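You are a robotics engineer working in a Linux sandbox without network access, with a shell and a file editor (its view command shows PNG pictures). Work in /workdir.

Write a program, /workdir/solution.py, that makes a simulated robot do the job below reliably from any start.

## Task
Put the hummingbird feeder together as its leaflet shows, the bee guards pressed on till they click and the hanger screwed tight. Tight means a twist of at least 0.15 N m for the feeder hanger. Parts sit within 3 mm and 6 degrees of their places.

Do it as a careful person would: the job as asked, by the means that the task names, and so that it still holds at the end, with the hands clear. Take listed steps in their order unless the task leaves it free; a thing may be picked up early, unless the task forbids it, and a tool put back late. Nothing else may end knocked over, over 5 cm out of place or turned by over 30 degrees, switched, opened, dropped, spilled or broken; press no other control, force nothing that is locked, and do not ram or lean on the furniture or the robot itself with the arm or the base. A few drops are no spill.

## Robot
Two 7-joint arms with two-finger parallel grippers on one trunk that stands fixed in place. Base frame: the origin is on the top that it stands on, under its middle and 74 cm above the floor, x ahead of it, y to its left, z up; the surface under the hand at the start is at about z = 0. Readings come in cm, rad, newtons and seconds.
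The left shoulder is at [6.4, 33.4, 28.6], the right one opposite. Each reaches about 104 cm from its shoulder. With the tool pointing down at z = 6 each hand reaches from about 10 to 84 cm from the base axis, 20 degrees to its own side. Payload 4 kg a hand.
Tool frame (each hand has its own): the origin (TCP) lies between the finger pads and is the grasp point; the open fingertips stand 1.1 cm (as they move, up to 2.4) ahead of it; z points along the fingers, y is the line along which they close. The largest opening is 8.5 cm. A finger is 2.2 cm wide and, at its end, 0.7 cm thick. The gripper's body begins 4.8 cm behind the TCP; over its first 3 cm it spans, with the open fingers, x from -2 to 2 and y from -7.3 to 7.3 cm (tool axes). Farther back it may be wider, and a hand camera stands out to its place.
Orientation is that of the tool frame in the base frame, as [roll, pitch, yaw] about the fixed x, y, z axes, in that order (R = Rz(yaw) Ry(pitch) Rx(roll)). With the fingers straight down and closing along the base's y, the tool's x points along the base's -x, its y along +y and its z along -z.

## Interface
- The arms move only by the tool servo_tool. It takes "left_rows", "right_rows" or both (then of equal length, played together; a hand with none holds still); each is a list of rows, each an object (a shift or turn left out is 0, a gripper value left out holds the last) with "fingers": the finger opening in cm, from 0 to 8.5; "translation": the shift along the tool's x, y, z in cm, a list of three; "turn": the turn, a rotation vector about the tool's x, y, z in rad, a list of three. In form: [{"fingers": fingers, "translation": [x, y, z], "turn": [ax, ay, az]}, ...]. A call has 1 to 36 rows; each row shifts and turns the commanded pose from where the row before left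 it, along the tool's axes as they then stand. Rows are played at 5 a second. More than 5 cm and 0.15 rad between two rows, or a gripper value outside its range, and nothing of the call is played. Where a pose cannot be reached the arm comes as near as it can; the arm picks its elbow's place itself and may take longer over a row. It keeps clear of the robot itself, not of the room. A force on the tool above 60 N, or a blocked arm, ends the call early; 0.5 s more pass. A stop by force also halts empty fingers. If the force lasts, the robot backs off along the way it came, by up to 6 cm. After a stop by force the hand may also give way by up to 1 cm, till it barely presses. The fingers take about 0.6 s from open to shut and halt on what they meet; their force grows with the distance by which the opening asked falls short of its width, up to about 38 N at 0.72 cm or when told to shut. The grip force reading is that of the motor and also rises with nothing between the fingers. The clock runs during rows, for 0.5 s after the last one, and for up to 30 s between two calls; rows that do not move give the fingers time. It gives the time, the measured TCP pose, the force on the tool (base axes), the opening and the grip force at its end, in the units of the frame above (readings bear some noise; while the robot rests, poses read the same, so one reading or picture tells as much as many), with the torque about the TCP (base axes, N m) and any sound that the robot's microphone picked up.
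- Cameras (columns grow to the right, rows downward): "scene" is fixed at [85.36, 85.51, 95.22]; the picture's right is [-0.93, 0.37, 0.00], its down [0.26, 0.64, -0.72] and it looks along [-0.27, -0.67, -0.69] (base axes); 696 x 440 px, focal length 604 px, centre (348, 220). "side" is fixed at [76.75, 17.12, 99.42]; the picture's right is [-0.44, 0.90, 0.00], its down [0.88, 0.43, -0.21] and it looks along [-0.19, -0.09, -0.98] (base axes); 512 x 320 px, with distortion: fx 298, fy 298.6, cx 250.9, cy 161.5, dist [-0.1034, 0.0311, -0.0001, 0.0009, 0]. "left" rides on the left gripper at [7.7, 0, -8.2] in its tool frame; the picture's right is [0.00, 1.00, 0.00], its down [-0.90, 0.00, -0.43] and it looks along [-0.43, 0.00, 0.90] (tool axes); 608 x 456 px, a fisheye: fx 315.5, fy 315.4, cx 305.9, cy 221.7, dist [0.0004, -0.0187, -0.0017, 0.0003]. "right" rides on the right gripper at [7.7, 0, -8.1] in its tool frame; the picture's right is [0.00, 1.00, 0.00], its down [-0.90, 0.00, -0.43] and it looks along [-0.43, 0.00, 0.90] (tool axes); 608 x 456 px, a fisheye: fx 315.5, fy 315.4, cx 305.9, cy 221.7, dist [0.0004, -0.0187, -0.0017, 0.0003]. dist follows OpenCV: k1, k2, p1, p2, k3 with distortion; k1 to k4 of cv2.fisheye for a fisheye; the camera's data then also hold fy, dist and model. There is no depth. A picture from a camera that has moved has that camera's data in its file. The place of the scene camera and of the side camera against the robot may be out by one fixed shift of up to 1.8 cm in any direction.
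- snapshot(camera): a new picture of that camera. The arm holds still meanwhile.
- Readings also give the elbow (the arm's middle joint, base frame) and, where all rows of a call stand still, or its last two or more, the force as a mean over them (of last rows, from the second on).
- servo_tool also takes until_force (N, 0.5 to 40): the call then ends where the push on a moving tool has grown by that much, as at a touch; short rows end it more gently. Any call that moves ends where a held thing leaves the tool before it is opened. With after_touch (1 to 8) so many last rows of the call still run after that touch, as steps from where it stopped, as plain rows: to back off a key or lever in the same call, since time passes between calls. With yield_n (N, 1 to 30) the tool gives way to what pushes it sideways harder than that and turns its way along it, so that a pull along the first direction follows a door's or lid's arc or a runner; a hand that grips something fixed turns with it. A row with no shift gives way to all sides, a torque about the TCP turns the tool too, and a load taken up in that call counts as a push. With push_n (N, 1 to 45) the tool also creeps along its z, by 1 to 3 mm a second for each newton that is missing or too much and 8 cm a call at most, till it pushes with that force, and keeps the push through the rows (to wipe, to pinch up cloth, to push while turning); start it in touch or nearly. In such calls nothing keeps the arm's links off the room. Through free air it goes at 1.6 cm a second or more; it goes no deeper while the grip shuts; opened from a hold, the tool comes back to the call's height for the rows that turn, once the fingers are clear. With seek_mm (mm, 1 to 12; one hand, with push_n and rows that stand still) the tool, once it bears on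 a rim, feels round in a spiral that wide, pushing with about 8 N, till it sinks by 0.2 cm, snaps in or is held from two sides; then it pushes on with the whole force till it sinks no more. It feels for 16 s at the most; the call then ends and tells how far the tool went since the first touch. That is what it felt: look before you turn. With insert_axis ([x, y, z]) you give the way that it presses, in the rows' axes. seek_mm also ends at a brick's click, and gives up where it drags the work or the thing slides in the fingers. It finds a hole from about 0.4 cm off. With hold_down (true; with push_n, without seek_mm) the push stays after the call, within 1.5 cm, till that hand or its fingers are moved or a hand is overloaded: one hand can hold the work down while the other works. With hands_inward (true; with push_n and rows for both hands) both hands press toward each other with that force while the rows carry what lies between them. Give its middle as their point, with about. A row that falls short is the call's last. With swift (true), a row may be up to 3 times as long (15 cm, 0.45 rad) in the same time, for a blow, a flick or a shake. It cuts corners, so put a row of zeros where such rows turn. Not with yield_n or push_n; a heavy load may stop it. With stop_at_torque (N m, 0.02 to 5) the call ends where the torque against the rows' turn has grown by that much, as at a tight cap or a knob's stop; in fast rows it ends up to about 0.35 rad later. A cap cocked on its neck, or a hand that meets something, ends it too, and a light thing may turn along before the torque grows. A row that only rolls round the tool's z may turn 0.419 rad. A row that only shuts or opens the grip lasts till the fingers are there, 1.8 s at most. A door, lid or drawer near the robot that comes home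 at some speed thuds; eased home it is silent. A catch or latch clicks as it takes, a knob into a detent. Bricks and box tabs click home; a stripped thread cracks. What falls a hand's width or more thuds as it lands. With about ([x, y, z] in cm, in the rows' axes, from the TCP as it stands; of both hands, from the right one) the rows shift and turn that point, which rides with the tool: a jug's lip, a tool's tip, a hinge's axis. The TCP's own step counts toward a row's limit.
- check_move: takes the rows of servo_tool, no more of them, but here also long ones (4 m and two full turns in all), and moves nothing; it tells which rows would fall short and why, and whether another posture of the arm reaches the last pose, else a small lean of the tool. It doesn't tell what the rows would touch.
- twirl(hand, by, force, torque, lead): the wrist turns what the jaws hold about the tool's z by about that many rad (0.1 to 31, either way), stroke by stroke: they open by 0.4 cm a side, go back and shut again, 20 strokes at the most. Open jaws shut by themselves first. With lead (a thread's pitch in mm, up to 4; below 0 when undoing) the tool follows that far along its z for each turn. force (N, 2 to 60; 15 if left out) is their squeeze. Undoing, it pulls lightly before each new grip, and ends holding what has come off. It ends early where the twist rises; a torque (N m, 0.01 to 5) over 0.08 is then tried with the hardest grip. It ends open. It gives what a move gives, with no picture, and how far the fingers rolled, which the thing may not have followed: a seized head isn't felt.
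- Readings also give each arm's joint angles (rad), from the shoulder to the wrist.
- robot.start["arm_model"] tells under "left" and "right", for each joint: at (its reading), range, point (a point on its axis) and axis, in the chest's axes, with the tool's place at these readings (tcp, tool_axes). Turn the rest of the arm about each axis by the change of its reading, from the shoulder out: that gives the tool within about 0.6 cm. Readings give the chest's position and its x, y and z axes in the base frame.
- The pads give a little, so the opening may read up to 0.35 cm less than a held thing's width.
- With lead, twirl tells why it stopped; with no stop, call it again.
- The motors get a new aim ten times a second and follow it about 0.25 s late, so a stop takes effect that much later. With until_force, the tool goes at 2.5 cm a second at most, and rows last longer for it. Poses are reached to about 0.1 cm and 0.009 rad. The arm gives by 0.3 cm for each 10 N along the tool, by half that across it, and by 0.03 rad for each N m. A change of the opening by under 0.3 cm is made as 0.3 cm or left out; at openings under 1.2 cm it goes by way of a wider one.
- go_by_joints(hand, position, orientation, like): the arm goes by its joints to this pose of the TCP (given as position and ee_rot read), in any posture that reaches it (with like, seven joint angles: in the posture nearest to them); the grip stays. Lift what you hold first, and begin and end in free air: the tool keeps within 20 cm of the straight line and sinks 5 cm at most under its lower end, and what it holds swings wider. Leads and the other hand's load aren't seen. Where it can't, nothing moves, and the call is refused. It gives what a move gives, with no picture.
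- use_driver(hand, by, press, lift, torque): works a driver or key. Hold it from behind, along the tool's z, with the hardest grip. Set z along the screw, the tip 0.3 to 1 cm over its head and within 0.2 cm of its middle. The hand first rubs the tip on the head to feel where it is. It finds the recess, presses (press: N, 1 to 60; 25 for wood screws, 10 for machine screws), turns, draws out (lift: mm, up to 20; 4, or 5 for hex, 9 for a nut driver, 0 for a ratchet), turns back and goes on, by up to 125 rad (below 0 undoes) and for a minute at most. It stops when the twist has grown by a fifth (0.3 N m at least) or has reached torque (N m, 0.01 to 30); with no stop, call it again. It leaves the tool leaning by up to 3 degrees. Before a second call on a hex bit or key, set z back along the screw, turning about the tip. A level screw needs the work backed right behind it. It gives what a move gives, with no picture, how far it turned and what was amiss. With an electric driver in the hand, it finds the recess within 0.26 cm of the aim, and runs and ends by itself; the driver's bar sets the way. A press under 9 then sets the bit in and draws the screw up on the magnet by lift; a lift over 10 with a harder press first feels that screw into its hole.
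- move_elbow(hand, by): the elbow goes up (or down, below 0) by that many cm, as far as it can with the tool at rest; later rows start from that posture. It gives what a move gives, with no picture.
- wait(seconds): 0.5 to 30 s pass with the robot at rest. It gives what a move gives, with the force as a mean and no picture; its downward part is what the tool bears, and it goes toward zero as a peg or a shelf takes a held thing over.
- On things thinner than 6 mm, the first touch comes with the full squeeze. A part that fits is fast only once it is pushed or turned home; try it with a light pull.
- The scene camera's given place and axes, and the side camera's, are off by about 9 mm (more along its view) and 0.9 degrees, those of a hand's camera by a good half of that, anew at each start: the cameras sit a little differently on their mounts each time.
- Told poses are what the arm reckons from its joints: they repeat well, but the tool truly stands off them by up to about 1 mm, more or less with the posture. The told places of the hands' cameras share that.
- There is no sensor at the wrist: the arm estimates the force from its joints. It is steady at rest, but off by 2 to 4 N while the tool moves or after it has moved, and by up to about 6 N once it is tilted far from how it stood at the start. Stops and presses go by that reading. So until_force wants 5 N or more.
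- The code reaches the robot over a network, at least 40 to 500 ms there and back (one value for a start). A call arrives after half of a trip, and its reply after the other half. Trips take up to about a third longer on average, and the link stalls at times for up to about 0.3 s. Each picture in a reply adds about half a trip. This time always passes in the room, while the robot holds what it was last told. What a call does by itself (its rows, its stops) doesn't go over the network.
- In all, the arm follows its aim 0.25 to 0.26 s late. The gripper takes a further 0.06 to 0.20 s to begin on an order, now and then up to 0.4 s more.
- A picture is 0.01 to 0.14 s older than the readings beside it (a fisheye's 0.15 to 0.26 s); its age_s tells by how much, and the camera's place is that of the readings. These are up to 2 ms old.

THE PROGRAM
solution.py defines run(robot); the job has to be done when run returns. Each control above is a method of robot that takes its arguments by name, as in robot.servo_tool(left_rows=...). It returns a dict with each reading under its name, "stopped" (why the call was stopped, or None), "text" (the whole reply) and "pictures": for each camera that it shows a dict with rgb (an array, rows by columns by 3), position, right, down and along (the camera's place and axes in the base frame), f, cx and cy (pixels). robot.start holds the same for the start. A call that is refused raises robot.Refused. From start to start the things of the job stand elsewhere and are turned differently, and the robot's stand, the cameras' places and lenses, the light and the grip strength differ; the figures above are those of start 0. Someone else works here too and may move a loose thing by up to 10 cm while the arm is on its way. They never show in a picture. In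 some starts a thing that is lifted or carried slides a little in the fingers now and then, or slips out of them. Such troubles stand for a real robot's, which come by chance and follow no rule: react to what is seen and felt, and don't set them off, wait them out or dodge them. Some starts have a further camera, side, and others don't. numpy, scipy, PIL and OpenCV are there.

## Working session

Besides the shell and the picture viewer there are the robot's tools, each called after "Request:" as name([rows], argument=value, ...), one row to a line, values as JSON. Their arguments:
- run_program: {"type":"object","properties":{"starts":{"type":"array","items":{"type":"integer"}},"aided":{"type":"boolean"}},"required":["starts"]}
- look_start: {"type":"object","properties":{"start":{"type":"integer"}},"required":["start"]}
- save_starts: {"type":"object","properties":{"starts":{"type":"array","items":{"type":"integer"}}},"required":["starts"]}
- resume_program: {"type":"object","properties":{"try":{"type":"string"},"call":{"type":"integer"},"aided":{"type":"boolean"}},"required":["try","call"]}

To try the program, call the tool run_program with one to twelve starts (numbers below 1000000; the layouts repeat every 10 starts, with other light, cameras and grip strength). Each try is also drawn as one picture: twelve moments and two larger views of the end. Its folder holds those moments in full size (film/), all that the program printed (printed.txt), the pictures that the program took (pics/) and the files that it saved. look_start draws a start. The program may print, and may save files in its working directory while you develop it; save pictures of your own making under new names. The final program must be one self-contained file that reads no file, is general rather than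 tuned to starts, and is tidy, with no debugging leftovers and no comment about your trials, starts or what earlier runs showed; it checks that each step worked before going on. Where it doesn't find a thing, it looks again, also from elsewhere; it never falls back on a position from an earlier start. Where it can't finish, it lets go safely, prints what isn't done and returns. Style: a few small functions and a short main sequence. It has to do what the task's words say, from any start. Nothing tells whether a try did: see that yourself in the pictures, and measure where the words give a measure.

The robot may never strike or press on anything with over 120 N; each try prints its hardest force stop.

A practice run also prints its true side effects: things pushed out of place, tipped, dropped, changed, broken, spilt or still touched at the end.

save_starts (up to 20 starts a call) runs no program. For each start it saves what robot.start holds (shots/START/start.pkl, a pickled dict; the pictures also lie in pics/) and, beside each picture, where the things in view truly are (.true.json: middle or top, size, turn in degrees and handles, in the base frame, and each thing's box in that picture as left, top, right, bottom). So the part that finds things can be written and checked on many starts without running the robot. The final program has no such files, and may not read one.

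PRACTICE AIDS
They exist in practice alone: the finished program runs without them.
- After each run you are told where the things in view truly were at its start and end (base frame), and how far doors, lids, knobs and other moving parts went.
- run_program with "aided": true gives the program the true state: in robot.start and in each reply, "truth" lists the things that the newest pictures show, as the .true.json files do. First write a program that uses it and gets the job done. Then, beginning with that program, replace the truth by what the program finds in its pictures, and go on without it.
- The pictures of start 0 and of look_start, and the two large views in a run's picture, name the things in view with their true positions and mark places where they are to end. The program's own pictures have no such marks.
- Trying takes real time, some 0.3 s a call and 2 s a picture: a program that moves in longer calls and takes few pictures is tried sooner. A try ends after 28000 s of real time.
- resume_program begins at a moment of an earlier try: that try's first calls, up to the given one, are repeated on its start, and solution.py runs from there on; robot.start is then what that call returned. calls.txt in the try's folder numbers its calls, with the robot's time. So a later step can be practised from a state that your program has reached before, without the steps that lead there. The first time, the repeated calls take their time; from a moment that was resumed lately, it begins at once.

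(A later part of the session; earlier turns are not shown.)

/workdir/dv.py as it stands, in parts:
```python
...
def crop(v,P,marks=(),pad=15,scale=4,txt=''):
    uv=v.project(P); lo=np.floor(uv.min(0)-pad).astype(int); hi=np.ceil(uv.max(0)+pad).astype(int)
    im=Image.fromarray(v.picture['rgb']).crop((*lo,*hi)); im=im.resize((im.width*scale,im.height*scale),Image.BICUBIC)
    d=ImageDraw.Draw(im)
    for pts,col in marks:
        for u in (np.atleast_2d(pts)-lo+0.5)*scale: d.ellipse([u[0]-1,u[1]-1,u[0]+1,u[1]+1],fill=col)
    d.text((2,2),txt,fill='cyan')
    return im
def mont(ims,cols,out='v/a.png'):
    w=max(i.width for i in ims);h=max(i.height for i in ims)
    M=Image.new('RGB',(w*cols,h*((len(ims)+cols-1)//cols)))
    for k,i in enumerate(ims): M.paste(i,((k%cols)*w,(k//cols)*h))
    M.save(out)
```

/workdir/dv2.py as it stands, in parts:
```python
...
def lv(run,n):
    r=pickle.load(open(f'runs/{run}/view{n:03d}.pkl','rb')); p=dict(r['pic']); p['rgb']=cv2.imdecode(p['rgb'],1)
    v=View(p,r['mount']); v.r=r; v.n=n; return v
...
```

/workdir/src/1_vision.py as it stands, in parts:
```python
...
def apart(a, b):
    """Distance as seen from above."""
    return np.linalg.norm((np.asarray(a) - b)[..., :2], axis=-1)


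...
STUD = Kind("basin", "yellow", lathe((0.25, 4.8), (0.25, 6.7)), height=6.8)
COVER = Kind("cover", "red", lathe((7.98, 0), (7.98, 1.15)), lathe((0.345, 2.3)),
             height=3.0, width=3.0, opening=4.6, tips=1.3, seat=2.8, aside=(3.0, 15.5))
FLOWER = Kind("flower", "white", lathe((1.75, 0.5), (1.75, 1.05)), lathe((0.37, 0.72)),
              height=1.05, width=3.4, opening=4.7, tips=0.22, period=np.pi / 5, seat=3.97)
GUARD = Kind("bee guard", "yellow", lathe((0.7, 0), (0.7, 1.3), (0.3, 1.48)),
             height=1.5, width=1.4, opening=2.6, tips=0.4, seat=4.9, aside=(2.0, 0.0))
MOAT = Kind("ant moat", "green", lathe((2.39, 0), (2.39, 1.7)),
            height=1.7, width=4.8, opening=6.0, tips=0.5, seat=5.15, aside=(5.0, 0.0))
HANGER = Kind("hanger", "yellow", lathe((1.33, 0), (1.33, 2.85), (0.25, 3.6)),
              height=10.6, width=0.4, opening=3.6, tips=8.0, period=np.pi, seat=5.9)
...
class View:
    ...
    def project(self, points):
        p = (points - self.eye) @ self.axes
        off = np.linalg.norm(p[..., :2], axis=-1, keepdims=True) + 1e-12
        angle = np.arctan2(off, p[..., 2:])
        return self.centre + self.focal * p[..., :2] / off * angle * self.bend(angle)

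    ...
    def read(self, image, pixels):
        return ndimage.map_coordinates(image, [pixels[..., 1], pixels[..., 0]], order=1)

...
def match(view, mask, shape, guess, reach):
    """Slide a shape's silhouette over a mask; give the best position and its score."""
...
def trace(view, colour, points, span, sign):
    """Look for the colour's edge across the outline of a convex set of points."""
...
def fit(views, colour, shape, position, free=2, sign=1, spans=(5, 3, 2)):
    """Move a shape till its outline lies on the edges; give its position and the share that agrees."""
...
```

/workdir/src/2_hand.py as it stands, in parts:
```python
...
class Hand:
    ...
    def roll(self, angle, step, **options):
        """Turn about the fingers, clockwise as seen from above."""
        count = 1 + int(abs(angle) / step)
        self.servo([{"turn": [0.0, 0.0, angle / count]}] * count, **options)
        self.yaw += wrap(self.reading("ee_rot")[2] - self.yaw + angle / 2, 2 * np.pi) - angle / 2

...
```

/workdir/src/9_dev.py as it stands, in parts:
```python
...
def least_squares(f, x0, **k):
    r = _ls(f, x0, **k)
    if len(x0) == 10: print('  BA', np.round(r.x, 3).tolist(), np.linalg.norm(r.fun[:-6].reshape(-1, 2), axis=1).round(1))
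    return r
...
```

Request:
run_program(starts=[11,14], aided=true)

```text
start 11: the program crashed; ended at 130 s after 93 calls; force stops 0; side effects: none; picture: runs/015_start11/film.png
truly, at the start (base frame, cm): nectar basin middle [41.9, -7.2, 3.4], turned 82.0 degrees; feeder cover middle [45.3, -33.4, 1.5], turned 91.0 degrees; feeder flower middle [56.2, -1.2, 0.5], turned 89.0 degrees; feeder flower middle [59.0, 8.7, 0.5], turned 125.0 degrees; feeder flower middle [51.5, 8.4, 0.5], turned 107.0 degrees; feeder flower middle [45.4, 6.5, 0.5], turned 171.0 degrees; ant moat middle [46.2, 30.1, 0.9], turned 97.0 degrees; bee guard middle [34.3, 5.5, 0.8], turned 127.0 degrees; bee guard middle [48.4, 21.7, 0.8], turned 91.0 degrees; bee guard middle [39.2, 3.6, 0.8], turned 81.0 degrees; bee guard middle [35.9, 15.6, 0.8], turned 86.0 degrees; feeder hanger middle [36.9, 22.0, 5.3], turned 124.0 degrees; feeder leaflet middle [18.5, -3.2, 13.3], turned 94.0 degrees
truly, at the end (base frame, cm): nectar basin middle [42.0, -7.2, 3.4], turned 82.0 degrees; feeder cover middle [42.1, -7.2, 4.3], turned 91.0 degrees; feeder flower middle [56.2, -1.2, 0.5], turned 89.0 degrees; feeder flower middle [59.0, 8.7, 0.5], turned 125.0 degrees; feeder flower middle [51.5, 8.4, 0.5], turned 107.0 degrees; feeder flower middle [45.4, 6.5, 0.5], turned 171.0 degrees; ant moat middle [46.2, 30.1, 0.9], turned 97.0 degrees; bee guard middle [34.3, 5.5, 0.8], turned 127.0 degrees; bee guard middle [48.4, 21.7, 0.8], turned 91.0 degrees; bee guard middle [39.2, 3.6, 0.8], turned 81.0 degrees; bee guard middle [35.9, 15.6, 0.8], turned 86.0 degrees; feeder hanger middle [36.9, 22.0, 5.3], turned 124.0 degrees; feeder leaflet middle [18.5, -3.2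, 13.3], turned 94.0 degrees; pulp cup middle [32.0, -56.2, 3.5], turned 90.0 degrees; juice cup middle [34.5, -66.8, 3.5], turned 90.0 degrees; juicer auger middle [15.5, -55.8, 3.5], turned 90.0 degrees
21  6.8 ]] -> [41.95 -7.2   6.8 ] share 0.58 TRUE [42.0, -7.2] z0.0 yaw 82.0 tilt 0
  . inspect [R F] -> v17 [42.05 -7.25  2.8 ] spoke 1.0 share 0.75 TRUE [42.1, -7.2] z2.8 yaw 91.0 tilt 0
  . stud_top [v17 [42.05 -7.25  2.8 ]] -> [42.03 -7.23  6.8 ] share 1.00 TRUE [42.0, -7.2] z0.0 yaw 82.0 tilt 0
== 97.2 park []
== 99.7 calibrate [2.80]
  . agree [[v18 v19 v20] cover 2.80] -> [[41.7  -8.07  2.8 ]] 
  BA [0.0, 0.0, -0.0, -0.0, 0.0, 0.0, 41.835, -8.061, 3.015, 0.018] [12.5 11.2  7.2  8.2 19.7 15.3  4.7 12.3  8.6 10.3  5.4  1.3 20.2 19.7 17.6 20.  17.5 16.  16.7 20. ]
calibrate: the cover's posts are not seen clearly
Traceback (most recent call last):
  File "solution.py", line 739, in persist
    step(hand, *arguments)
    ~~~~^^^^^^^^^^^^^^^^^^
  File "solution.py", line 473, in calibrate
    raise Trouble("the cover's posts are not seen clearly")
<run_path>.Trouble: the cover's posts are not seen clearly

During handling of the above exception, another exception occurred:

Traceback (most recent call last):
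  File "solution.py", line 765, in run
    if not persist(*step):
           ~~~~~~~^^^^^^^
  File "solution.py", line 817, in persist
    return _persist(hand, step, *a)
  File "solution.py", line 743, in persist
    hand.let_go()
    ~~~~~~~~~~~^^
  File "solution.py", line 845, in _letgo
    _lg(self); _lk(self)
    ~~~^^^^^^
  File "solution.py", line 402, in let_go
    self.grip(load.kind.opening if load else max(float(self.reading("width")), HANGER.opening))
    ~~~~~~~~~^^^^^^^^^^^^^^^^^^^^^^^^^^^^^^^^^^^^^^^^^^^^^^^^^^^^^^^^^^^^^^^^^^^^^^^^^^^^^^^^^^
  File "solution.py", line 372, in grip
    self.servo([{"fingers": opening}])
    ~~~~~~~~~~^^^^^^^^^^^^^^^^^^^^^^^^
  File "solution.py", line 810, in _sv
    _servo(self, rows, **o); r = self.reply; _S['t'] = r['time_s']
    ~~~~~~^^^^^^^^^^^^^^^^^
  File "solution.py", line 323, in servo
    self.reply = self.robot.servo_tool(**{f"{self.side}_rows": rows}, **options)
                 ~~~~~~~~~~~~~~~~~~~~~^^^^^^^^^^^^^^^^^^^^^^^^^^^^^^^^^^^^^^^^^^
Refused: 8.51 is not a number from 0 to 8.5

start 14: the program ran to its end; ended at 649 s after 505 calls; force stops 0; side effects: none; picture: runs/015_start14/film.png
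truly, at the start (base frame, cm): nectar basin middle [45.6, -4.7, 3.4], turned 98.0 degrees; feeder cover middle [47.5, -29.9, 1.5], turned 62.0 degrees; feeder flower middle [59.6, 7.7, 0.5], turned 115.0 degrees; feeder flower middle [59.1, 14.5, 0.5], turned 116.0 degrees; feeder flower middle [50.2, 8.6, 0.5], turned 130.0 degrees; feeder flower middle [48.6, 15.9, 0.5], turned 126.0 degrees; ant moat middle [55.4, 27.4, 0.9], turned 122.0 degrees; bee guard middle [42.8, 6.4, 0.8], turned 78.0 degrees; bee guard middle [39.7, 12.6, 0.8], turned 109.0 degrees; bee guard middle [31.8, 9.8, 0.8], turned 117.0 degrees; bee guard middle [36.0, 9.9, 0.8], turned 75.0 degrees; feeder hanger middle [32.6, 21.3, 5.3], turned 90.0 degrees; feeder leaflet middle [17.3, 4.8, 13.3], turned 86.0 degrees
truly, at the end (base frame, cm): nectar basin middle [45.8, -4.7, 3.4], turned 98.0 degrees; feeder cover middle [45.8, -4.7, 4.3], turned 70.0 degrees; feeder flower middle [41.2, -6.9, 4.5], turned 141.0 degrees; feeder flower middle [48.1, -9.4, 4.5], turned 141.0 degrees; feeder flower middle [50.5, -2.4, 4.5], turned 141.0 degrees; feeder flower middle [43.6, 0.0, 4.5], turned 146.0 degrees; ant moat middle [55.4, 27.4, 0.9], turned 122.0 degrees; bee guard middle [50.6, -2.4, 5.6], turned 77.0 degrees; bee guard middle [43.6, 0.0, 5.6], turned 108.0 degrees; bee guard middle [31.8, 10.4, 0.8], turned 115.0 degrees; bee guard middle [35.9, 10.0, 0.8], turned 74.0 degrees; feeder hanger middle [32.6, 21.3, 5.3], turned 90.0 degrees; feeder leaflet middle [17.3, 4.8, 13.3], turned 86.0 degrees; pulp cup middle [32.0, -56.2, 3.5], turned 90.0 degrees; juice cup middle [34.5, -66.8, 3.5], turned 90.0 degrees; juicer auger middle [15.5, -55.8, 3.5], turned 90.0 degrees
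-2.4] z4.9 yaw 77.0 tilt 0
  . seated v110 bee guard True score 0.94 off 0.00  TRUE [43.6, 0.0] z4.9 yaw 108.0 tilt 0
  . seated v110 bee guard False score 0.00 off 1.06 
  . seated v110 bee guard False score 0.00 off 0.93 
  . agree [[v111 v112 v113] flower 0.00] -> [] 
  . agree [[v111 v112 v113] bee guard 0.00] -> [[31.65 10.18  0.  ] [35.86 10.    0.  ]] 
  . agree [[v111 v112 v113] ant moat 0.00] -> [[55.55 27.5  -0.  ]] 
  . agree [[v111 v112 v113] hanger 0.00] -> [[32.55 21.43 -0.  ]] 
  . measure [v114 bee guard [31.65 10.11  0.  ]] -> [[31.63 10.13  0.  ] 0.00] share 0.68 TRUE [31.7, 10.1] z0.0 yaw 116.0 tilt 0
  . best_grip [bee guard [31.63 10.13  0.  ] 0.00 [arr arr arr arr]] -> [0.00 0.00] 
  . measure [v115 bee guard [31.63 10.13  0.  ]] -> [[31.67 10.14  0.  ] 0.00] share 0.62 TRUE [31.7, 10.1] z0.0 yaw 116.0 tilt 0
  ! measure [v116 bee guard [31.67 10.14  0.  ]] the bee guard is not where it was
  ! check_hold [L v116 0.35] the bee guard is not where it was
put_all: the bee guard is not where it was
  . after let_go v117 []
  . inspect [L F] -> v118 [45.76 -4.61  2.8 ] spoke -19.5 share 0.97 TRUE [45.8, -4.7] z2.8 yaw 70.0 tilt 0
  . seated v118 bee guard True score 0.97 off 0.08  TRUE [50.6, -2.4] z4.9 yaw 77.0 tilt 0
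  . seated v118 bee guard True score 0.94 off 0.09  TRUE [43.6, 0.0] z4.9 yaw 108.0 tilt 0
  . seated v118 bee guard False score 0.00 off 1.05 
  . seated v118 bee guard False score 0.00 off 0.93 
  . agree [[v119 v120 v121] flower 0.00] -> [] 
  . agree [[v119 v120 v121] bee guard 0.00] -> [[35.86 10.03  0.  ] [31.64 10.32  0.  ]] 
  . agree [[v119 v120 v121] ant moat 0.00] -> [[55.48 27.59  0.  ]] 
  . agree [[v119 v120 v121] hanger 0.00] -> [[32.38 21.51 -0.  ]] 
  . measure [v122 bee guard [31.72 10.32  0.  ]] -> [[31.73 10.29  0.  ] 0.00] share 0.71 TRUE [31.8, 10.2] z0.0 yaw 115.0 tilt 0
  . best_grip [bee guard [31.73 10.29  0.  ] 0.00 [arr arr arr arr]] -> [0.00 0.00] 
  . measure [v123 bee guard [31.73 10.29  0.  ]] -> [[31.76 10.3   0.  ] 0.00] share 0.62 TRUE [31.8, 10.2] z0.0 yaw 115.0 tilt 0
  ! measure [v124 bee guard [31.77 10.3   0.01]] the bee guard is not where it was
  ! check_hold [L v124 0.35] the bee guard is not where it was
put_all: the bee guard is not where it was
  . after let_go v125 []
Not done: bee guards on the posts; bee guard 1 pressed home; bee guard 2 pressed home; bee guard 3 pressed home; bee guard 4 pressed home; ant moat on the stud; hanger on the stud; hanger screwed tight; last check
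```

```bash
cd /workdir && grep -n -E "^==|!|BA|^[a-z_]+:" runs/015_start14/printed.txt | cut -c1-250; echo; grep -n -E "BA" runs/015_start11/printed.txt | cut -c1-250
```

```text
1:== 0.0 ready []
2:== 1.3 ready []
3:== 10.8 calibrate [0.00]
5:  BA [0.025, -0.226, -0.648, -0.004, -0.008, -0.008, 47.517, -29.842, -0.044, 1.08] [0.8 0.3 0.6 0.3 0.1 0.4 0.4 0.2 0.1 0.6 0.2 0.3 0.1 0.1 0.1 0.2 0.2 0.1 0.1]
6:== 51.1 put_cover [F]
22:== 98.0 park []
23:== 101.4 calibrate [2.80]
25:  BA [-0.122, -0.034, -0.811, 0.001, 0.005, -0.001, 45.708, -4.664, 2.985, 1.233] [1.4 0.3 0.1 0.3 0.1 0.4 0.2 0.2 0.1 0.1 0.4 0.2 0.3 0.2 0.1 0.6 0.1 0.4 0.3 0.3]
26:== 132.6 put_all [F flower]
94:== 285.9 put_all [F bee guard]
124:  ! check_hold [L v62 0.20] the bee guard has shifted in the fingers
125:put_all: the bee guard has shifted in the fingers
139:  ! measure [v70 bee guard [39.62 12.74  0.  ]] the bee guard is not where it was
140:  ! check_hold [L v70 0.35] the bee guard is not where it was
141:put_all: the bee guard is not where it was
155:  ! measure [v78 bee guard [31.74  9.9   0.  ]] the bee guard is not where it was
156:  ! check_hold [L v78 0.35] the bee guard is not where it was
157:put_all: the bee guard is not where it was
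187:  ! measure [v92 bee guard [39.08 -6.79  8.03]] the bee guard is not where it was
188:  ! check_hold [L v92 0.20] the bee guard is not where it was
189:put_all: the bee guard is not where it was
203:  ! measure [v100 bee guard [31.7   9.98 -0.  ]] the bee guard is not where it was
204:  ! check_hold [L v100 0.35] the bee guard is not where it was
205:put_all: the bee guard is not where it was
219:  ! measure [v108 bee guard [31.81 10.03  0.  ]] the bee guard is not where it was
220:  ! check_hold [L v108 0.35] the bee guard is not where it was
221:put_all: the bee guard is not where it was
235:  ! measure [v116 bee guard [31.67 10.14  0.  ]] the bee guard is not where it was
236:  ! check_hold [L v116 0.35] the bee guard is not where it was
237:put_all: the bee guard is not where it was
251:  ! measure [v124 bee guard [31.77 10.3   0.01]] the bee guard is not where it was
252:  ! check_hold [L v124 0.35] the bee guard is not where it was
253:put_all: the bee guard is not where it was

5:  BA [-0.26, -0.108, 0.297, -0.004, 0.007, 0.008, 45.26, -33.493, -0.101, 0.017] [0.3 0.5 0.2 0.2 0.4 0.2 0.2 0.3 0.7 0.7 0.3 0.2 0.2 0.2 0.2 0.1 0.1 0.1 0.2 0.1]
25:  BA [0.0, 0.0, -0.0, -0.0, 0.0, 0.0, 41.835, -8.061, 3.015, 0.018] [12.5 11.2  7.2  8.2 19.7 15.3  4.7 12.3  8.6 10.3  5.4  1.3 20.2 19.7 17.6 20.  17.5 16.  16.7 20. ]
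```

```bash
cd /workdir && cat dv.py dv2.py; ls runs/015_start14 | head -20; ls runs/015_start11 | head
```

```text
import glob
for _f in sorted(glob.glob('src/[0-8]*.py')): exec(compile(open(_f).read(),_f,'exec'))
import pickle,json,time
from PIL import Image,ImageDraw
np.set_printoptions(precision=3,suppress=True,linewidth=170)
FL=np.load('runs/005_start5/fixL.npy');FR=np.load('runs/005_start5/fixR.npy')
def ld(d,n,fix=None):
    r=pickle.load(open(f'runs/{d}/{n}.pkl','rb')); c,p=list(r['pictures'].items())[0]
    v=View(p,(FL if c=='left' else FR) if fix is None else fix); v.r=r; return v
def crop(v,P,marks=(),pad=15,scale=4,txt=''):
    uv=v.project(P); lo=np.floor(uv.min(0)-pad).astype(int); hi=np.ceil(uv.max(0)+pad).astype(int)
    im=Image.fromarray(v.picture['rgb']).crop((*lo,*hi)); im=im.resize((im.width*scale,im.height*scale),Image.BICUBIC)
    d=ImageDraw.Draw(im)
    for pts,col in marks:
        for u in (np.atleast_2d(pts)-lo+0.5)*scale: d.ellipse([u[0]-1,u[1]-1,u[0]+1,u[1]+1],fill=col)
    d.text((2,2),txt,fill='cyan')
    return im
def mont(ims,cols,out='v/a.png'):
    w=max(i.width for i in ims);h=max(i.height for i in ims)
    M=Image.new('RGB',(w*cols,h*((len(ims)+cols-1)//cols)))
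    for k,i in enumerate(ims): M.paste(i,((k%cols)*w,(k//cols)*h))
    M.save(out)
exec(open('dv.py').read())
import os
def lv(run,n):
    r=pickle.load(open(f'runs/{run}/view{n:03d}.pkl','rb')); p=dict(r['pic']); p['rgb']=cv2.imdecode(p['rgb'],1)
    v=View(p,r['mount']); v.r=r; v.n=n; return v
def tr(v,name): return [t for t in v.r['truth'] if name in t['name']]
def full(v,scale=1.0,box=None):
    im=Image.fromarray(v.picture['rgb'])
    if box: im=im.crop(box)
    im=im.resize((int(im.width*scale),int(im.height*scale)),Image.BICUBIC); ImageDraw.Draw(im).text((3,3),str(v.n),fill='yellow'); return im
if __name__=='__main__' and len(__import__('sys').argv)>3 and __import__('sys').argv[0].endswith('dv2.py'):
    import sys
    # dv2.py run cols scale n[:x0,y0,x1,y1] ...
    mont([full(lv(sys.argv[1],int(a.split(':')[0])),float(sys.argv[3]),tuple(map(int,a.split(':')[1].split(','))) if ':' in a else None) for a in sys.argv[4:]],int(sys.argv[2]))
calls.txt
film
film.png
pics
printed.txt
solution.py
view001.pkl
view002.pkl
view003.pkl
view004.pkl
view005.pkl
view006.pkl
view007.pkl
view008.pkl
view009.pkl
view010.pkl
view011.pkl
view012.pkl
view013.pkl
view014.pkl
calls.txt
film
film.png
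pics
printed.txt
solution.py
view001.pkl
view002.pkl
view003.pkl
view004.pkl
```

```bash
cd /workdir && sed -n 94,205p runs/015_start14/printed.txt | grep -v -E "seated|agree" | cut -c1-200; python3 dv2.py 015_start14 4 3 61:256,220,356,340 62:256,220,356,340 69:256,150,356,270 70:256,220,356,340 78:256,220,356,340 86:256,220,356,340 91:256,220,356,340 92:256,220,356,340
```

```text
== 285.9 put_all [F bee guard]
  . inspect [L F] -> v50 [45.73 -4.59  2.8 ] spoke -19.0 share 0.99 TRUE [45.8, -4.7] z2.8 yaw 71.0 tilt 0
  . measure [v54 bee guard [42.75  6.43 -0.  ]] -> [[42.77  6.53 -0.  ] 0.00] share 0.76 TRUE [42.8, 6.4] z0.0 yaw 78.0 tilt 0
  . best_grip [bee guard [42.77  6.53 -0.  ] 0.00 [arr arr arr arr arr arr]] -> [-1.20 -0.40] 
  . measure [v55 bee guard [42.77  6.53 -0.  ]] -> [[42.78  6.53 -0.  ] 0.00] share 0.93 TRUE [42.8, 6.4] z0.0 yaw 78.0 tilt 0
  . measure [v56 bee guard [42.78  6.54 -0.  ]] -> [[42.78  6.54 -0.  ] 0.00] share 0.69 TRUE [42.8, 6.5] z0.0 yaw 78.0 tilt 0
  . check_hold [L v56 0.35] -> None off [-0.26 -0.    3.26] turn 1.20 w 1.4
  . measure [v57 bee guard [49.72 -0.37  8.1 ]] -> [[49.75 -0.39  8.1 ] 0.00] share 0.86 TRUE [49.8, -0.5] z8.1 yaw 78.0 tilt 1
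  . check_hold [L v57 0.20] -> None off [-0.23 -0.02  3.27] turn 1.20 w 1.4
  . post_dot v57 [50.45 -2.35  5.8 ] [0.02 0.03]
  . lower [L [50.48 -2.33  5.8 ]] -> True [50.51 -2.31  4.88]
  . inspect [L F] -> v58 [45.78 -4.59  2.8 ] spoke -19.0 share 0.97 TRUE [45.8, -4.6] z2.8 yaw 71.0 tilt 0
  . measure [v59 bee guard [39.74 12.6   0.  ]] -> [[39.7  12.66  0.  ] 0.00] share 0.72 TRUE [39.7, 12.6] z0.0 yaw 109.0 tilt 0
  . best_grip [bee guard [39.7  12.66  0.  ] 0.00 [arr arr arr arr arr]] -> [0.00 0.00] 
  . measure [v60 bee guard [39.7  12.66  0.  ]] -> [[39.74 12.66  0.  ] 0.00] share 0.56 TRUE [39.7, 12.6] z0.0 yaw 109.0 tilt 0
  . measure [v61 bee guard [39.74 12.66  0.  ]] -> [[39.76 12.63  0.  ] 0.00] share 0.51 TRUE [39.7, 12.7] z0.0 yaw 108.0 tilt 0
  . check_hold [L v61 0.35] -> None off [-0.01  0.07  2.88] turn 0.00 w 1.4
  . measure [v62 bee guard [41.45  0.1   8.  ]] -> [[41.19  0.25  8.  ] 0.00] share 0.46 TRUE [41.5, 0.2] z8.2 yaw 110.0 tilt 0
  ! check_hold [L v62 0.20] the bee guard has shifted in the fingers
put_all: the bee guard has shifted in the fingers
  . after let_go v63 []
  . inspect [L F] -> v64 [45.76 -4.61  2.8 ] spoke -19.0 share 0.97 TRUE [45.8, -4.6] z2.8 yaw 71.0 tilt 0
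  . measure [v68 bee guard [39.58 12.7   0.  ]] -> [[39.6  12.76  0.  ] 0.00] share 0.79 TRUE [39.6, 12.7] z0.0 yaw 110.0 tilt 0
  . best_grip [bee guard [39.6  12.76  0.  ] 0.00 [arr arr arr arr arr]] -> [0.00 0.00] 
  . measure [v69 bee guard [39.6  12.76  0.  ]] -> [[39.62 12.74  0.  ] 0.00] share 0.61 TRUE [39.6, 12.7] z0.0 yaw 110.0 tilt 0
  ! measure [v70 bee guard [39.62 12.74  0.  ]] the bee guard is not where it was
  ! check_hold [L v70 0.35] the bee guard is not where it was
put_all: the bee guard is not where it was
  . after let_go v71 []
  . inspect [L F] -> v72 [45.8 -4.6  2.8] spoke -19.0 share 1.00 TRUE [45.8, -4.6] z2.8 yaw 71.0 tilt 0
  . measure [v76 bee guard [31.71  9.87  0.  ]] -> [[31.75  9.91  0.  ] 0.00] share 0.83 TRUE [31.8, 9.8] z0.0 yaw 117.0 tilt 0
  . best_grip [bee guard [31.75  9.91  0.  ] 0.00 [arr arr arr arr arr]] -> [0.00 0.00] 
  . measure [v77 bee guard [31.75  9.91  0.  ]] -> [[31.75  9.9   0.  ] 0.00] share 0.60 TRUE [31.8, 9.8] z0.0 yaw 117.0 tilt 0
  ! measure [v78 bee guard [31.74  9.9   0.  ]] the bee guard is not where it was
  ! check_hold [L v78 0.35] the bee guard is not where it was
put_all: the bee guard is not where it was
  . after let_go v79 []
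  . inspect [L F] -> v80 [45.76 -4.6   2.8 ] spoke -19.0 share 0.99 TRUE [45.8, -4.6] z2.8 yaw 71.0 tilt 0
  . measure [v84 bee guard [39.59 12.79  0.  ]] -> [[39.62 12.82  0.  ] 0.00] share 0.82 TRUE [39.6, 12.7] z0.0 yaw 108.0 tilt 0
  . best_grip [bee guard [39.62 12.82  0.  ] 0.00 [arr arr arr arr arr]] -> [0.00 0.00] 
  . measure [v85 bee guard [39.62 12.82  0.  ]] -> [[39.61 12.79  0.  ] 0.00] share 0.61 TRUE [39.6, 12.7] z0.0 yaw 108.0 tilt 0
  . measure [v86 bee guard [39.61 12.79  0.  ]] -> [[39.54 12.77  0.  ] 0.00] share 0.49 TRUE [39.6, 12.9] z0.0 yaw 108.0 tilt 0
  . check_hold [L v86 0.35] -> None off [-0.08  0.06  2.86] turn 0.00 w 1.4
  . measure [v87 bee guard [41.52  0.08  8.08]] -> [[41.52  0.18  8.08] 0.00] share 0.69 TRUE [41.7, 0.2] z8.1 yaw 108.0 tilt 0
  . check_hold [L v87 0.20] -> None off [-0.08 -0.04  2.86] turn 0.00 w 1.4
  . post_dot v87 [43.49 -0.02  5.8 ] [-0.01  0.06]
  . lower [L [43.49  0.03  5.8 ]] -> True [43.48  0.01  4.84]
  . inspect [L F] -> v88 [45.78 -4.61  2.8 ] spoke -19.5 share 0.99 TRUE [45.8, -4.7] z2.8 yaw 70.0 tilt 0
  . measure [v89 bee guard [35.91  9.87  0.  ]] -> [[35.93  9.95  0.  ] 0.00] share 0.79 TRUE [36.0, 9.9] z0.0 yaw 75.0 tilt 0
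  . best_grip [bee guard [35.93  9.95  0.  ] 0.00 [arr arr arr arr]] -> [0.00 0.00] 
  . measure [v90 bee guard [35.93  9.95  0.  ]] -> [[35.95  9.9   0.  ] 0.00] share 0.57 TRUE [36.0, 9.9] z0.0 yaw 75.0 tilt 0
  . measure [v91 bee guard [35.95  9.9   0.  ]] -> [[35.89 10.05  0.  ] 0.00] share 0.50 TRUE [36.0, 10.0] z0.0 yaw 74.0 tilt 0
  . check_hold [L v91 0.35] -> None off [-0.1  -0.11  2.86] turn 0.00 w 1.4
  ! measure [v92 bee guard [39.08 -6.79  8.03]] the bee guard is not where it was
  ! check_hold [L v92 0.20] the bee guard is not where it was
put_all: the bee guard is not where it was
  . after let_go v93 []
  . inspect [L F] -> v94 [45.77 -4.62  2.8 ] spoke -19.5 share 0.97 TRUE [45.8, -4.7] z2.8 yaw 70.0 tilt 0
  . measure [v98 bee guard [31.71  9.93 -0.  ]] -> [[31.72  9.98 -0.  ] 0.00] share 0.72 TRUE [31.8, 9.9] z0.0 yaw 118.0 tilt 0
  . best_grip [bee guard [31.72  9.98 -0.  ] 0.00 [arr arr arr arr]] -> [0.00 0.00] 
  . measure [v99 bee guard [31.72  9.98 -0.  ]] -> [[31.71  9.98 -0.  ] 0.00] share 0.61 TRUE [31.8, 9.9] z0.0 yaw 118.0 tilt 0
  ! measure [v100 bee guard [31.7   9.98 -0.  ]] the bee guard is not where it was
  ! check_hold [L v100 0.35] the bee guard is not where it was
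put_all: the bee guard is not where it was
```

View /workdir/v/a.png

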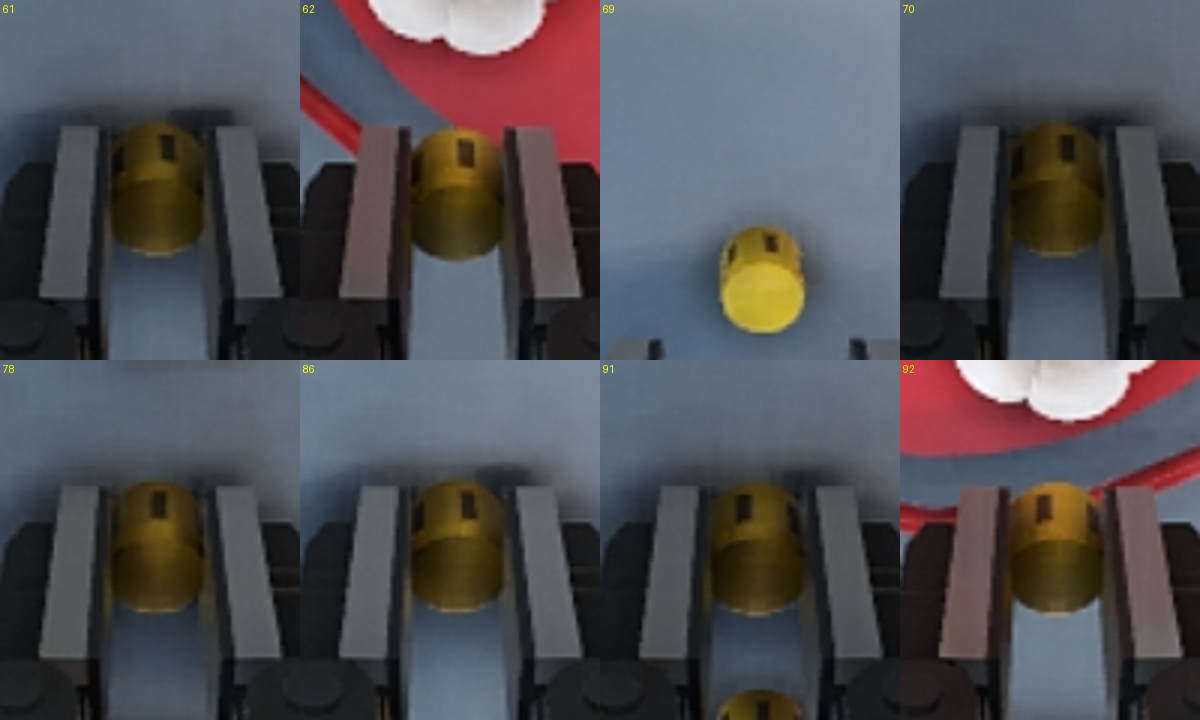

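```bash
cd /workdir && cat > t20.py <<'E'
exec(open('dv2.py').read())
ims=[]
run='015_start14'
for n,p in [(54,[42.77,6.53,0]),(55,[42.78,6.53,0]),(56,[42.78,6.54,0]),(60,[39.74,12.66,0]),(69,[39.62,12.74,0]),(70,[39.62,12.74,0]),(62,[41.45,0.1,8.0]),(92,[39.08,-6.79,8.03])]:
    v=lv(run,n); p=np.array(p,float)
    pos,sh=fit([v],'yellow',GUARD.shape,p)
    rim,nr,edge=trace(v,'yellow',GUARD.shape+pos,2,1)
    ims.append(crop(v,GUARD.shape+pos,[(v.project(rim),'red'),(edge,'cyan')],pad=6,scale=7,txt=f'{n} {sh:.2f}'))
mont(ims,4)
E
python3 t20.py
```

```text
(no output)
```

View /workdir/v/a.png

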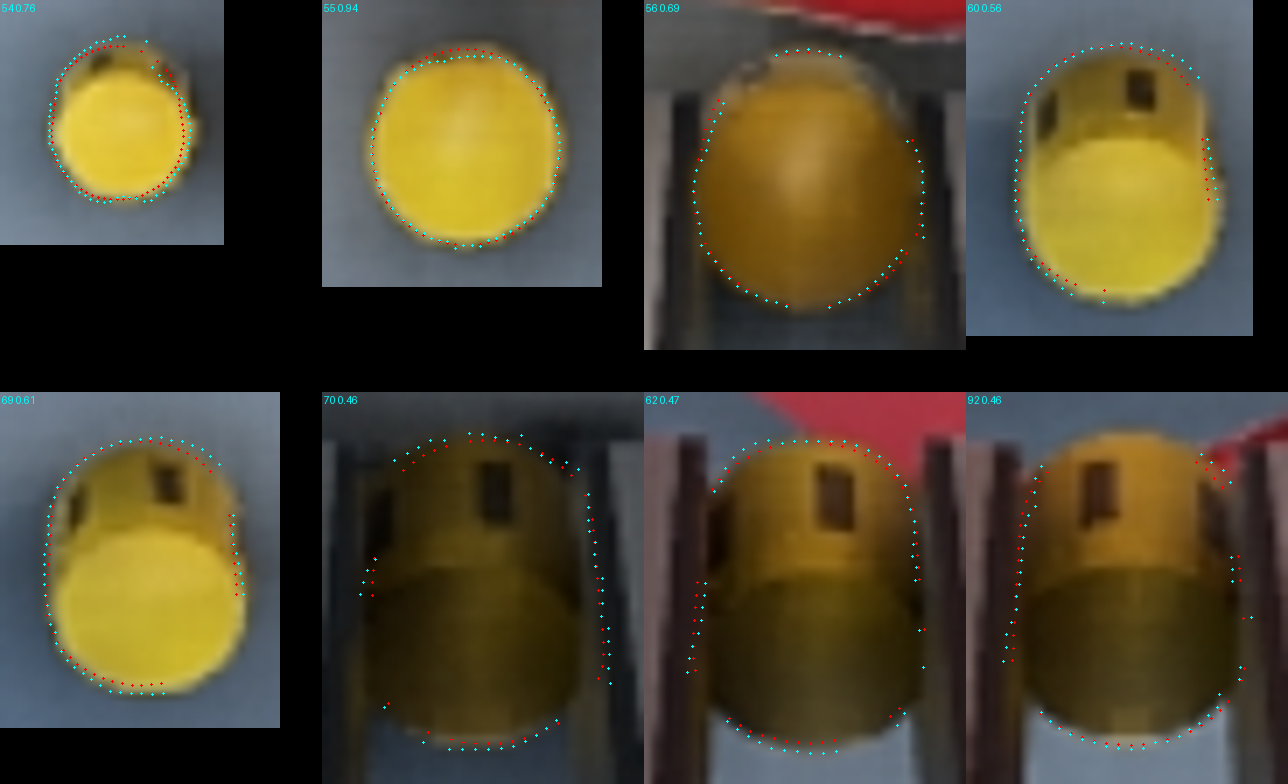

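```bash
cd /workdir && ls runs; cat > ds.py <<'E'
exec(open('dv2.py').read())
import re
KN={k.name:k for k in (COVER,FLOWER,GUARD,MOAT,HANGER,STUD)}
def cases(runs,what='measure'):
    out=[]
    for run in runs:
        for l in open(f'runs/{run}/printed.txt'):
            m=re.match(r'  [.!] measure \[v(\d+) ([a-z ]+) \[([^\]]*)\]',l)
            if m: out.append((run,int(m[1]),KN[m[2].strip()],np.array(m[3].split(),float)))
    return out
def truth(v,kind,p):
    nm={'bee guard':'guard','ant moat':'moat'}.get(kind.name,kind.name)
    c=[t for t in v.r['truth'] if nm in t['name']]
    if not c: return None
    t=min(c,key=lambda t:apart(np.array(t['centre']),p)); return t
E
cat > t21.py <<'E'
exec(open('ds.py').read())
cs=cases(['013_start5','015_start14','015_start11'])
print(len(cs))
def trace2(view, colour, points, span, sign, mode):
    hull = cv2.convexHull(view.project(points).astype(np.float32), returnPoints=False).ravel()
    corners = points[np.append(hull, hull[0])]
    run = np.append(0, np.cumsum(np.linalg.norm(np.diff(view.project(corners), axis=0), axis=1)))
    stops = np.linspace(0, run[-1], 72, endpoint=False)
    rim = np.stack([np.interp(stops, run, c) for c in corners.T], -1)
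    pixels = view.project(rim)
    normal = (np.roll(pixels, -1, 0) - np.roll(pixels, 1, 0))[:, ::-1] * [1, -1]
    normal /= np.linalg.norm(normal, axis=1, keepdims=True)
    steps = np.arange(-span - 0.5, span + 0.51, 0.1)
    at=pixels[:, None] + normal[:, None] * steps[:, None]
    sm=ndimage.gaussian_filter(view.rgb,(0.7,0.7,0))
    rgb=np.stack([view.read(sm[...,c],at) for c in range(3)],-1)
    W={'red':[1,-.5,-.5],'yellow':[0,1,-1],'green':[-.5,1,-.5],'white':[0,.5,.5]}[colour]
    if mode=='old': profile=view.read(view.layers[colour],at)*sign
    elif mode=='lin': profile=rgb@W*sign
    elif mode=='ada':
        d=rgb[:,:8].mean(1)-rgb[:,-8:].mean(1)
        ok=sign*(d@W)>0
        d/=np.linalg.norm(d,axis=1,keepdims=True)
        profile=(rgb*d[:,None]).sum(-1)*ok[:,None]
    drop = ndimage.gaussian_filter1d(profile[:, :-10] - profile[:, 10:], 3, axis=1)
    edge = pixels + normal * steps[5:-5][drop.argmax(1), None]
    clear = (drop.max(1) > 3) & (drop.argmax(1) % (drop.shape[1] - 1) > 0)
    return rim[clear], normal[clear], edge[clear]
def fit2(view, colour, shape, position, sign, spans, mode, grow):
    position=np.array(position,float)
    for span in spans:
        rim,normal,edge=trace2(view,colour,shape+position,span,sign,mode)
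        def misses(u):
            return np.append(((view.project(rim+[u[0],u[1],0])-edge)*normal).sum(1)+u[2]*grow,u)
        best=least_squares(misses,np.zeros(3),loss='cauchy',f_scale=0.7)
        position[:2]+=best.x[:2]
    return position,np.sum(np.abs(best.fun[:-3])<1)/72,best.x[2]
res={}
for run,n,kind,g in cs:
    v=lv(run,n); line=f'{run[:3]}{run[-2:]} {n:3d} {kind.name[-6:]:6s} {"H" if v.r["load"] else "-"}'
    t=truth(v,kind,g)
    for mode,grow in (('old',0),('lin',0),('lin',1),('ada',0),('ada',1)):
        if kind.hole is None: p,s,gr=fit2(v,kind.colour,kind.shape,g,1,(5,3,3),mode,grow)
        else: p,s,gr=fit2(v,kind.colour,kind.hole,g,-1,(4,3,3),mode,grow)
        o=(p-v.r['tcp'])@v.r['R']
        line+=f' | {o[0]:5.2f} {o[1]:5.2f} {s:.2f} {gr:4.1f}'
    if kind is GUARD or len(__import__("sys").argv)>1 : print(line)
E
python3 t21.py
```

```text
002_start2
003_start2
004_start2
005_start0
005_start5
006_start5
007_start5
008_start5
009_start5
010_start5
011_start5
012_start5
013_start5
014_start5
015_start11
015_start14
124
013t5  76  guard - |  2.29  0.12 0.67  0.0 |  2.29  0.12 0.67  0.0 |  2.21  0.13 0.76 -0.7 |  2.26  0.12 0.76  0.0 |  2.13  0.15 0.79 -1.4
013t5  77  guard - |  0.03 -0.02 0.92  0.0 |  0.03 -0.02 0.92  0.0 |  0.03 -0.02 0.92 -0.2 |  0.02 -0.02 0.86  0.0 |  0.02 -0.02 0.86 -0.1
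013t5  78  guard H | -0.06  0.06 0.49  0.0 | -0.07  0.07 0.61  0.0 | -0.06  0.05 0.68 -0.2 | -0.05  0.03 0.64  0.0 | -0.05  0.02 0.61 -0.2
013t5  79  guard H | -0.04  0.03 0.47  0.0 | -0.03  0.04 0.60  0.0 | -0.02  0.04 0.60 -0.3 | -0.02  0.00 0.69  0.0 | -0.02  0.00 0.69 -0.0
013t5  84  guard - |  1.91 -0.04 0.64  0.0 |  1.91 -0.04 0.64  0.0 |  1.83 -0.03 0.76 -0.7 |  1.89 -0.03 0.76  0.0 |  1.77 -0.04 0.74 -1.2
013t5  85  guard - | -0.08  0.01 0.89  0.0 | -0.08  0.01 0.89  0.0 | -0.08  0.01 0.89 -0.1 | -0.08  0.01 0.82  0.0 | -0.08  0.01 0.82  0.0
013t5  86  guard H | -0.00  0.07 0.51  0.0 |  0.01  0.08 0.65  0.0 |  0.01  0.08 0.68 -0.3 |  0.02  0.03 0.60  0.0 |  0.02  0.04 0.64 -0.3
013t5  87  guard H | -0.02  0.06 0.40  0.0 | -0.00  0.07 0.64  0.0 |  0.00  0.07 0.68 -0.3 |  0.00  0.02 0.64  0.0 |  0.01 -0.04 0.60  0.8
013t5  92  guard - |  2.23  0.01 0.62  0.0 |  2.23  0.01 0.62  0.0 |  2.10  0.02 0.74 -1.1 |  2.20  0.01 0.69  0.0 |  2.05  0.02 0.79 -1.4
013t5  93  guard - |  0.05 -0.04 1.00  0.0 |  0.05 -0.04 1.00  0.0 |  0.05 -0.04 1.00  0.0 |  0.03 -0.04 0.89  0.0 |  0.03 -0.04 0.89 -0.0
013t5  94  guard H | -0.08  0.04 0.49  0.0 | -0.07  0.05 0.60  0.0 | -0.07  0.05 0.65 -0.2 | -0.05  0.02 0.65  0.0 | -0.09 -0.05 0.43  0.4
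013t5  95  guard H | -0.06  0.02 0.53  0.0 | -0.06  0.02 0.68  0.0 | -0.05  0.03 0.72 -0.3 | -0.05 -0.01 0.72  0.0 | -0.04 -0.05 0.65  0.6
013t5 100  guard - |  2.19 -0.19 0.68  0.0 |  2.19 -0.19 0.68  0.0 |  2.15 -0.19 0.76 -0.4 |  2.17 -0.19 0.68  0.0 |  2.03 -0.17 0.74 -1.3
013t5 101  guard - | -0.07  0.02 0.93  0.0 | -0.07  0.02 0.93  0.0 | -0.07  0.02 0.93 -0.2 | -0.08  0.02 0.83  0.0 | -0.08  0.02 0.83 -0.1
013t5 102  guard H |  0.03  0.03 0.57  0.0 |  0.04  0.04 0.67  0.0 |  0.04  0.04 0.78 -0.4 |  0.06  0.01 0.64  0.0 |  0.06  0.01 0.65 -0.1
013t5 103  guard H |  0.03  0.05 0.61  0.0 |  0.03  0.05 0.61  0.0 |  0.04  0.05 0.67 -0.2 |  0.05  0.03 0.69  0.0 |  0.05  0.03 0.71 -0.1
013t5 105  guard - |  4.41 -4.96 0.65  0.0 |  4.41 -4.96 0.65  0.0 |  4.33 -5.06 0.90 -1.2 |  4.40 -5.00 1.00  0.0 |  4.39 -4.99 1.00 -0.3
013t5 106  guard - | -1.90 -1.45 0.82  0.0 | -1.90 -1.45 0.82  0.0 | -1.92 -1.45 0.88 -0.4 | -1.91 -1.46 0.96  0.0 | -1.92 -1.45 0.99 -0.4
013t5 107  guard - |  1.72  5.11 0.78  0.0 |  1.72  5.11 0.78  0.0 |  1.70  5.13 0.85 -0.4 |  1.71  5.13 0.96  0.0 |  1.71  5.14 1.00 -0.3
013t5 108  guard - |  8.13  1.57 1.00  0.0 |  8.13  1.57 1.00  0.0 |  8.13  1.58 1.00 -0.5 |  8.13  1.57 1.00  0.0 |  8.13  1.58 1.00 -0.3
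01514  54  guard - |  1.93 -0.04 0.79  0.0 |  1.94  0.02 0.81  0.0 |  1.93  0.02 0.82 -0.1 |  1.93  0.04 0.83  0.0 |  1.93  0.04 0.86  0.0
01514  55  guard - | -0.38  0.03 0.93  0.0 | -0.37  0.02 0.90  0.0 | -0.37  0.03 0.94 -0.2 | -0.36  0.03 0.93  0.0 | -0.36  0.03 0.93  0.1
01514  56  guard H | -0.26  0.00 0.67  0.0 | -0.26 -0.00 0.71  0.0 | -0.31 -0.03 0.71 -1.1 | -0.25 -0.01 0.82  0.0 | -0.25 -0.01 0.85  0.2
01514  57  guard H | -0.23 -0.02 0.86  0.0 | -0.23 -0.02 0.86  0.0 | -0.23 -0.02 0.89 -0.3 | -0.22 -0.02 0.89  0.0 | -0.22 -0.02 0.89  0.1
01514  59  guard - |  2.09  0.01 0.72  0.0 |  2.14  0.04 0.67  0.0 |  2.08  0.04 0.76 -0.6 |  2.13  0.04 0.81  0.0 |  1.99  0.04 0.69 -1.3
01514  60  guard - |  0.06 -0.03 0.51  0.0 |  0.02  0.01 1.00  0.0 |  0.02  0.01 1.00  0.2 | -0.00  0.01 0.96  0.0 |  0.01  0.01 0.93  0.2
01514  61  guard H | -0.03  0.07 0.49  0.0 | -0.10 -0.01 0.62  0.0 | -0.10 -0.01 0.60  0.3 | -0.09  0.00 0.76  0.0 | -0.09  0.00 0.78 -0.1
01514  62  guard H | -0.22 -0.08 0.50  0.0 | -0.23 -0.07 0.71  0.0 | -0.23 -0.06 0.61  0.4 | -0.16  0.20 0.36  0.0 | -0.17  0.18 0.49  0.7
01514  68  guard - |  1.98 -0.06 0.81  0.0 |  2.00 -0.01 0.75  0.0 |  1.96 -0.01 0.82 -0.5 |  1.99 -0.01 0.78  0.0 |  1.86 -0.00 0.76 -1.2
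01514  69  guard - | -0.04  0.03 0.61  0.0 | -0.08  0.07 1.00  0.0 | -0.08  0.07 1.00  0.1 | -0.09  0.07 0.90  0.0 | -0.09  0.07 0.93  0.1
01514  70  guard H | -0.12  0.04 0.43  0.0 | -0.11 -0.07 0.67  0.0 | -0.11 -0.07 0.67  0.2 | -0.08 -0.03 0.83  0.0 | -0.08 -0.03 0.83 -0.0
01514  76  guard - |  1.93 -0.03 0.78  0.0 |  1.93  0.00 0.75  0.0 |  1.90  0.00 0.82 -0.4 |  1.92 -0.00 0.74  0.0 |  1.79  0.02 0.74 -1.3
01514  77  guard - |  0.02  0.05 0.58  0.0 | -0.02  0.10 0.88  0.0 | -0.02  0.10 0.88 -0.0 | -0.03  0.10 0.79  0.0 | -0.03  0.10 0.79  0.1
01514  78  guard H |  0.01 -0.13 0.40  0.0 | -0.05 -0.06 0.58  0.0 | -0.05 -0.06 0.58  0.2 | -0.03 -0.03 0.69  0.0 | -0.03 -0.03 0.74 -0.0
01514  84  guard - |  1.97  0.09 0.83  0.0 |  1.98  0.13 0.86  0.0 |  1.97  0.13 0.88 -0.2 |  1.97  0.13 0.93  0.0 |  1.97  0.13 0.93 -0.0
01514  85  guard - | -0.07  0.03 0.53  0.0 | -0.09  0.07 0.96  0.0 | -0.09  0.07 0.97  0.1 | -0.11  0.07 0.96  0.0 | -0.11  0.07 0.96  0.1
01514  86  guard H | -0.07  0.06 0.40  0.0 | -0.07 -0.03 0.69  0.0 | -0.07 -0.04 0.69  0.2 | -0.05 -0.02 0.81  0.0 | -0.05 -0.03 0.82 -0.2
01514  87  guard H | -0.07 -0.04 0.72  0.0 | -0.07 -0.04 0.86  0.0 | -0.07 -0.04 0.85  0.2 | -0.07 -0.02 0.76  0.0 | -0.07 -0.02 0.82 -0.1
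01514  89  guard - |  1.94 -0.00 0.72  0.0 |  1.96  0.04 0.71  0.0 |  1.92  0.05 0.78 -0.5 |  1.94  0.04 0.82  0.0 |  1.82  0.07 0.75 -1.2
01514  90  guard - | -0.02  0.09 0.57  0.0 | -0.07  0.11 0.93  0.0 | -0.07  0.11 0.93  0.1 | -0.08  0.11 0.99  0.0 | -0.08  0.12 0.94  0.1
01514  91  guard H | -0.11 -0.10 0.51  0.0 | -0.13 -0.07 0.81  0.0 | -0.13 -0.07 0.79  0.1 | -0.12 -0.07 0.76  0.0 | -0.12 -0.07 0.81 -0.2
01514  92  guard H | -0.09  0.01 0.43  0.0 | -0.12  0.01 0.69  0.0 | -0.12  0.01 0.68  0.2 | -0.11 -0.02 0.81  0.0 | -0.11 -0.02 0.78 -0.0
01514  98  guard - |  2.23  0.03 0.72  0.0 |  2.27  0.06 0.69  0.0 |  2.23  0.06 0.76 -0.5 |  2.25  0.06 0.76  0.0 |  2.13  0.05 0.74 -1.3
01514  99  guard - | -0.01 -0.04 0.65  0.0 | -0.03  0.00 0.89  0.0 | -0.03  0.00 0.89  0.1 | -0.04  0.00 0.85  0.0 | -0.03  0.00 0.86  0.1
01514 100  guard H |  0.03 -0.09 0.36  0.0 | -0.02 -0.02 0.61  0.0 | -0.02 -0.02 0.62  0.3 | -0.00 -0.00 0.76  0.0 | -0.01 -0.00 0.69  0.2
01514 106  guard - |  2.03 -0.07 0.72  0.0 |  2.06 -0.03 0.68  0.0 |  2.01 -0.03 0.76 -0.5 |  2.05 -0.03 0.78  0.0 |  1.90 -0.01 0.74 -1.4
01514 107  guard - |  0.03  0.10 0.56  0.0 | -0.01  0.14 0.94  0.0 | -0.01  0.14 0.93  0.1 | -0.03  0.14 0.90  0.0 | -0.02  0.14 0.86  0.2
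01514 108  guard H | -0.19  0.07 0.49  0.0 | -0.23 -0.09 0.62  0.0 | -0.23 -0.09 0.61  0.3 | -0.22 -0.05 0.78  0.0 | -0.22 -0.06 0.79 -0.1
01514 114  guard - |  2.01  0.11 0.67  0.0 |  2.05  0.14 0.64  0.0 |  1.95  0.16 0.78 -0.9 |  2.03  0.14 0.69  0.0 |  1.90  0.16 0.82 -1.3
01514 115  guard - |  0.05  0.00 0.60  0.0 |  0.01  0.05 0.93  0.0 |  0.01  0.05 0.93  0.1 | -0.00  0.05 0.92  0.0 |  0.00  0.05 0.90  0.2
01514 116  guard H |  0.01  0.04 0.39  0.0 | -0.06 -0.05 0.64  0.0 | -0.06 -0.05 0.64  0.2 | -0.04 -0.03 0.65  0.0 | -0.04 -0.04 0.65  0.1
01514 122  guard - |  2.09 -0.02 0.72  0.0 |  2.12  0.00 0.68  0.0 |  2.06  0.01 0.75 -0.7 |  2.11  0.00 0.75  0.0 |  1.98  0.01 0.74 -1.3
01514 123  guard - | -0.02  0.03 0.60  0.0 | -0.07  0.07 0.90  0.0 | -0.06  0.07 0.90  0.0 | -0.08  0.07 0.85  0.0 | -0.08  0.07 0.86 -0.0
01514 124  guard H |  0.03 -0.01 0.35  0.0 | -0.05 -0.03 0.67  0.0 | -0.06 -0.02 0.65  0.3 | -0.05 -0.00 0.74  0.0 | -0.05  0.00 0.69  0.2
```

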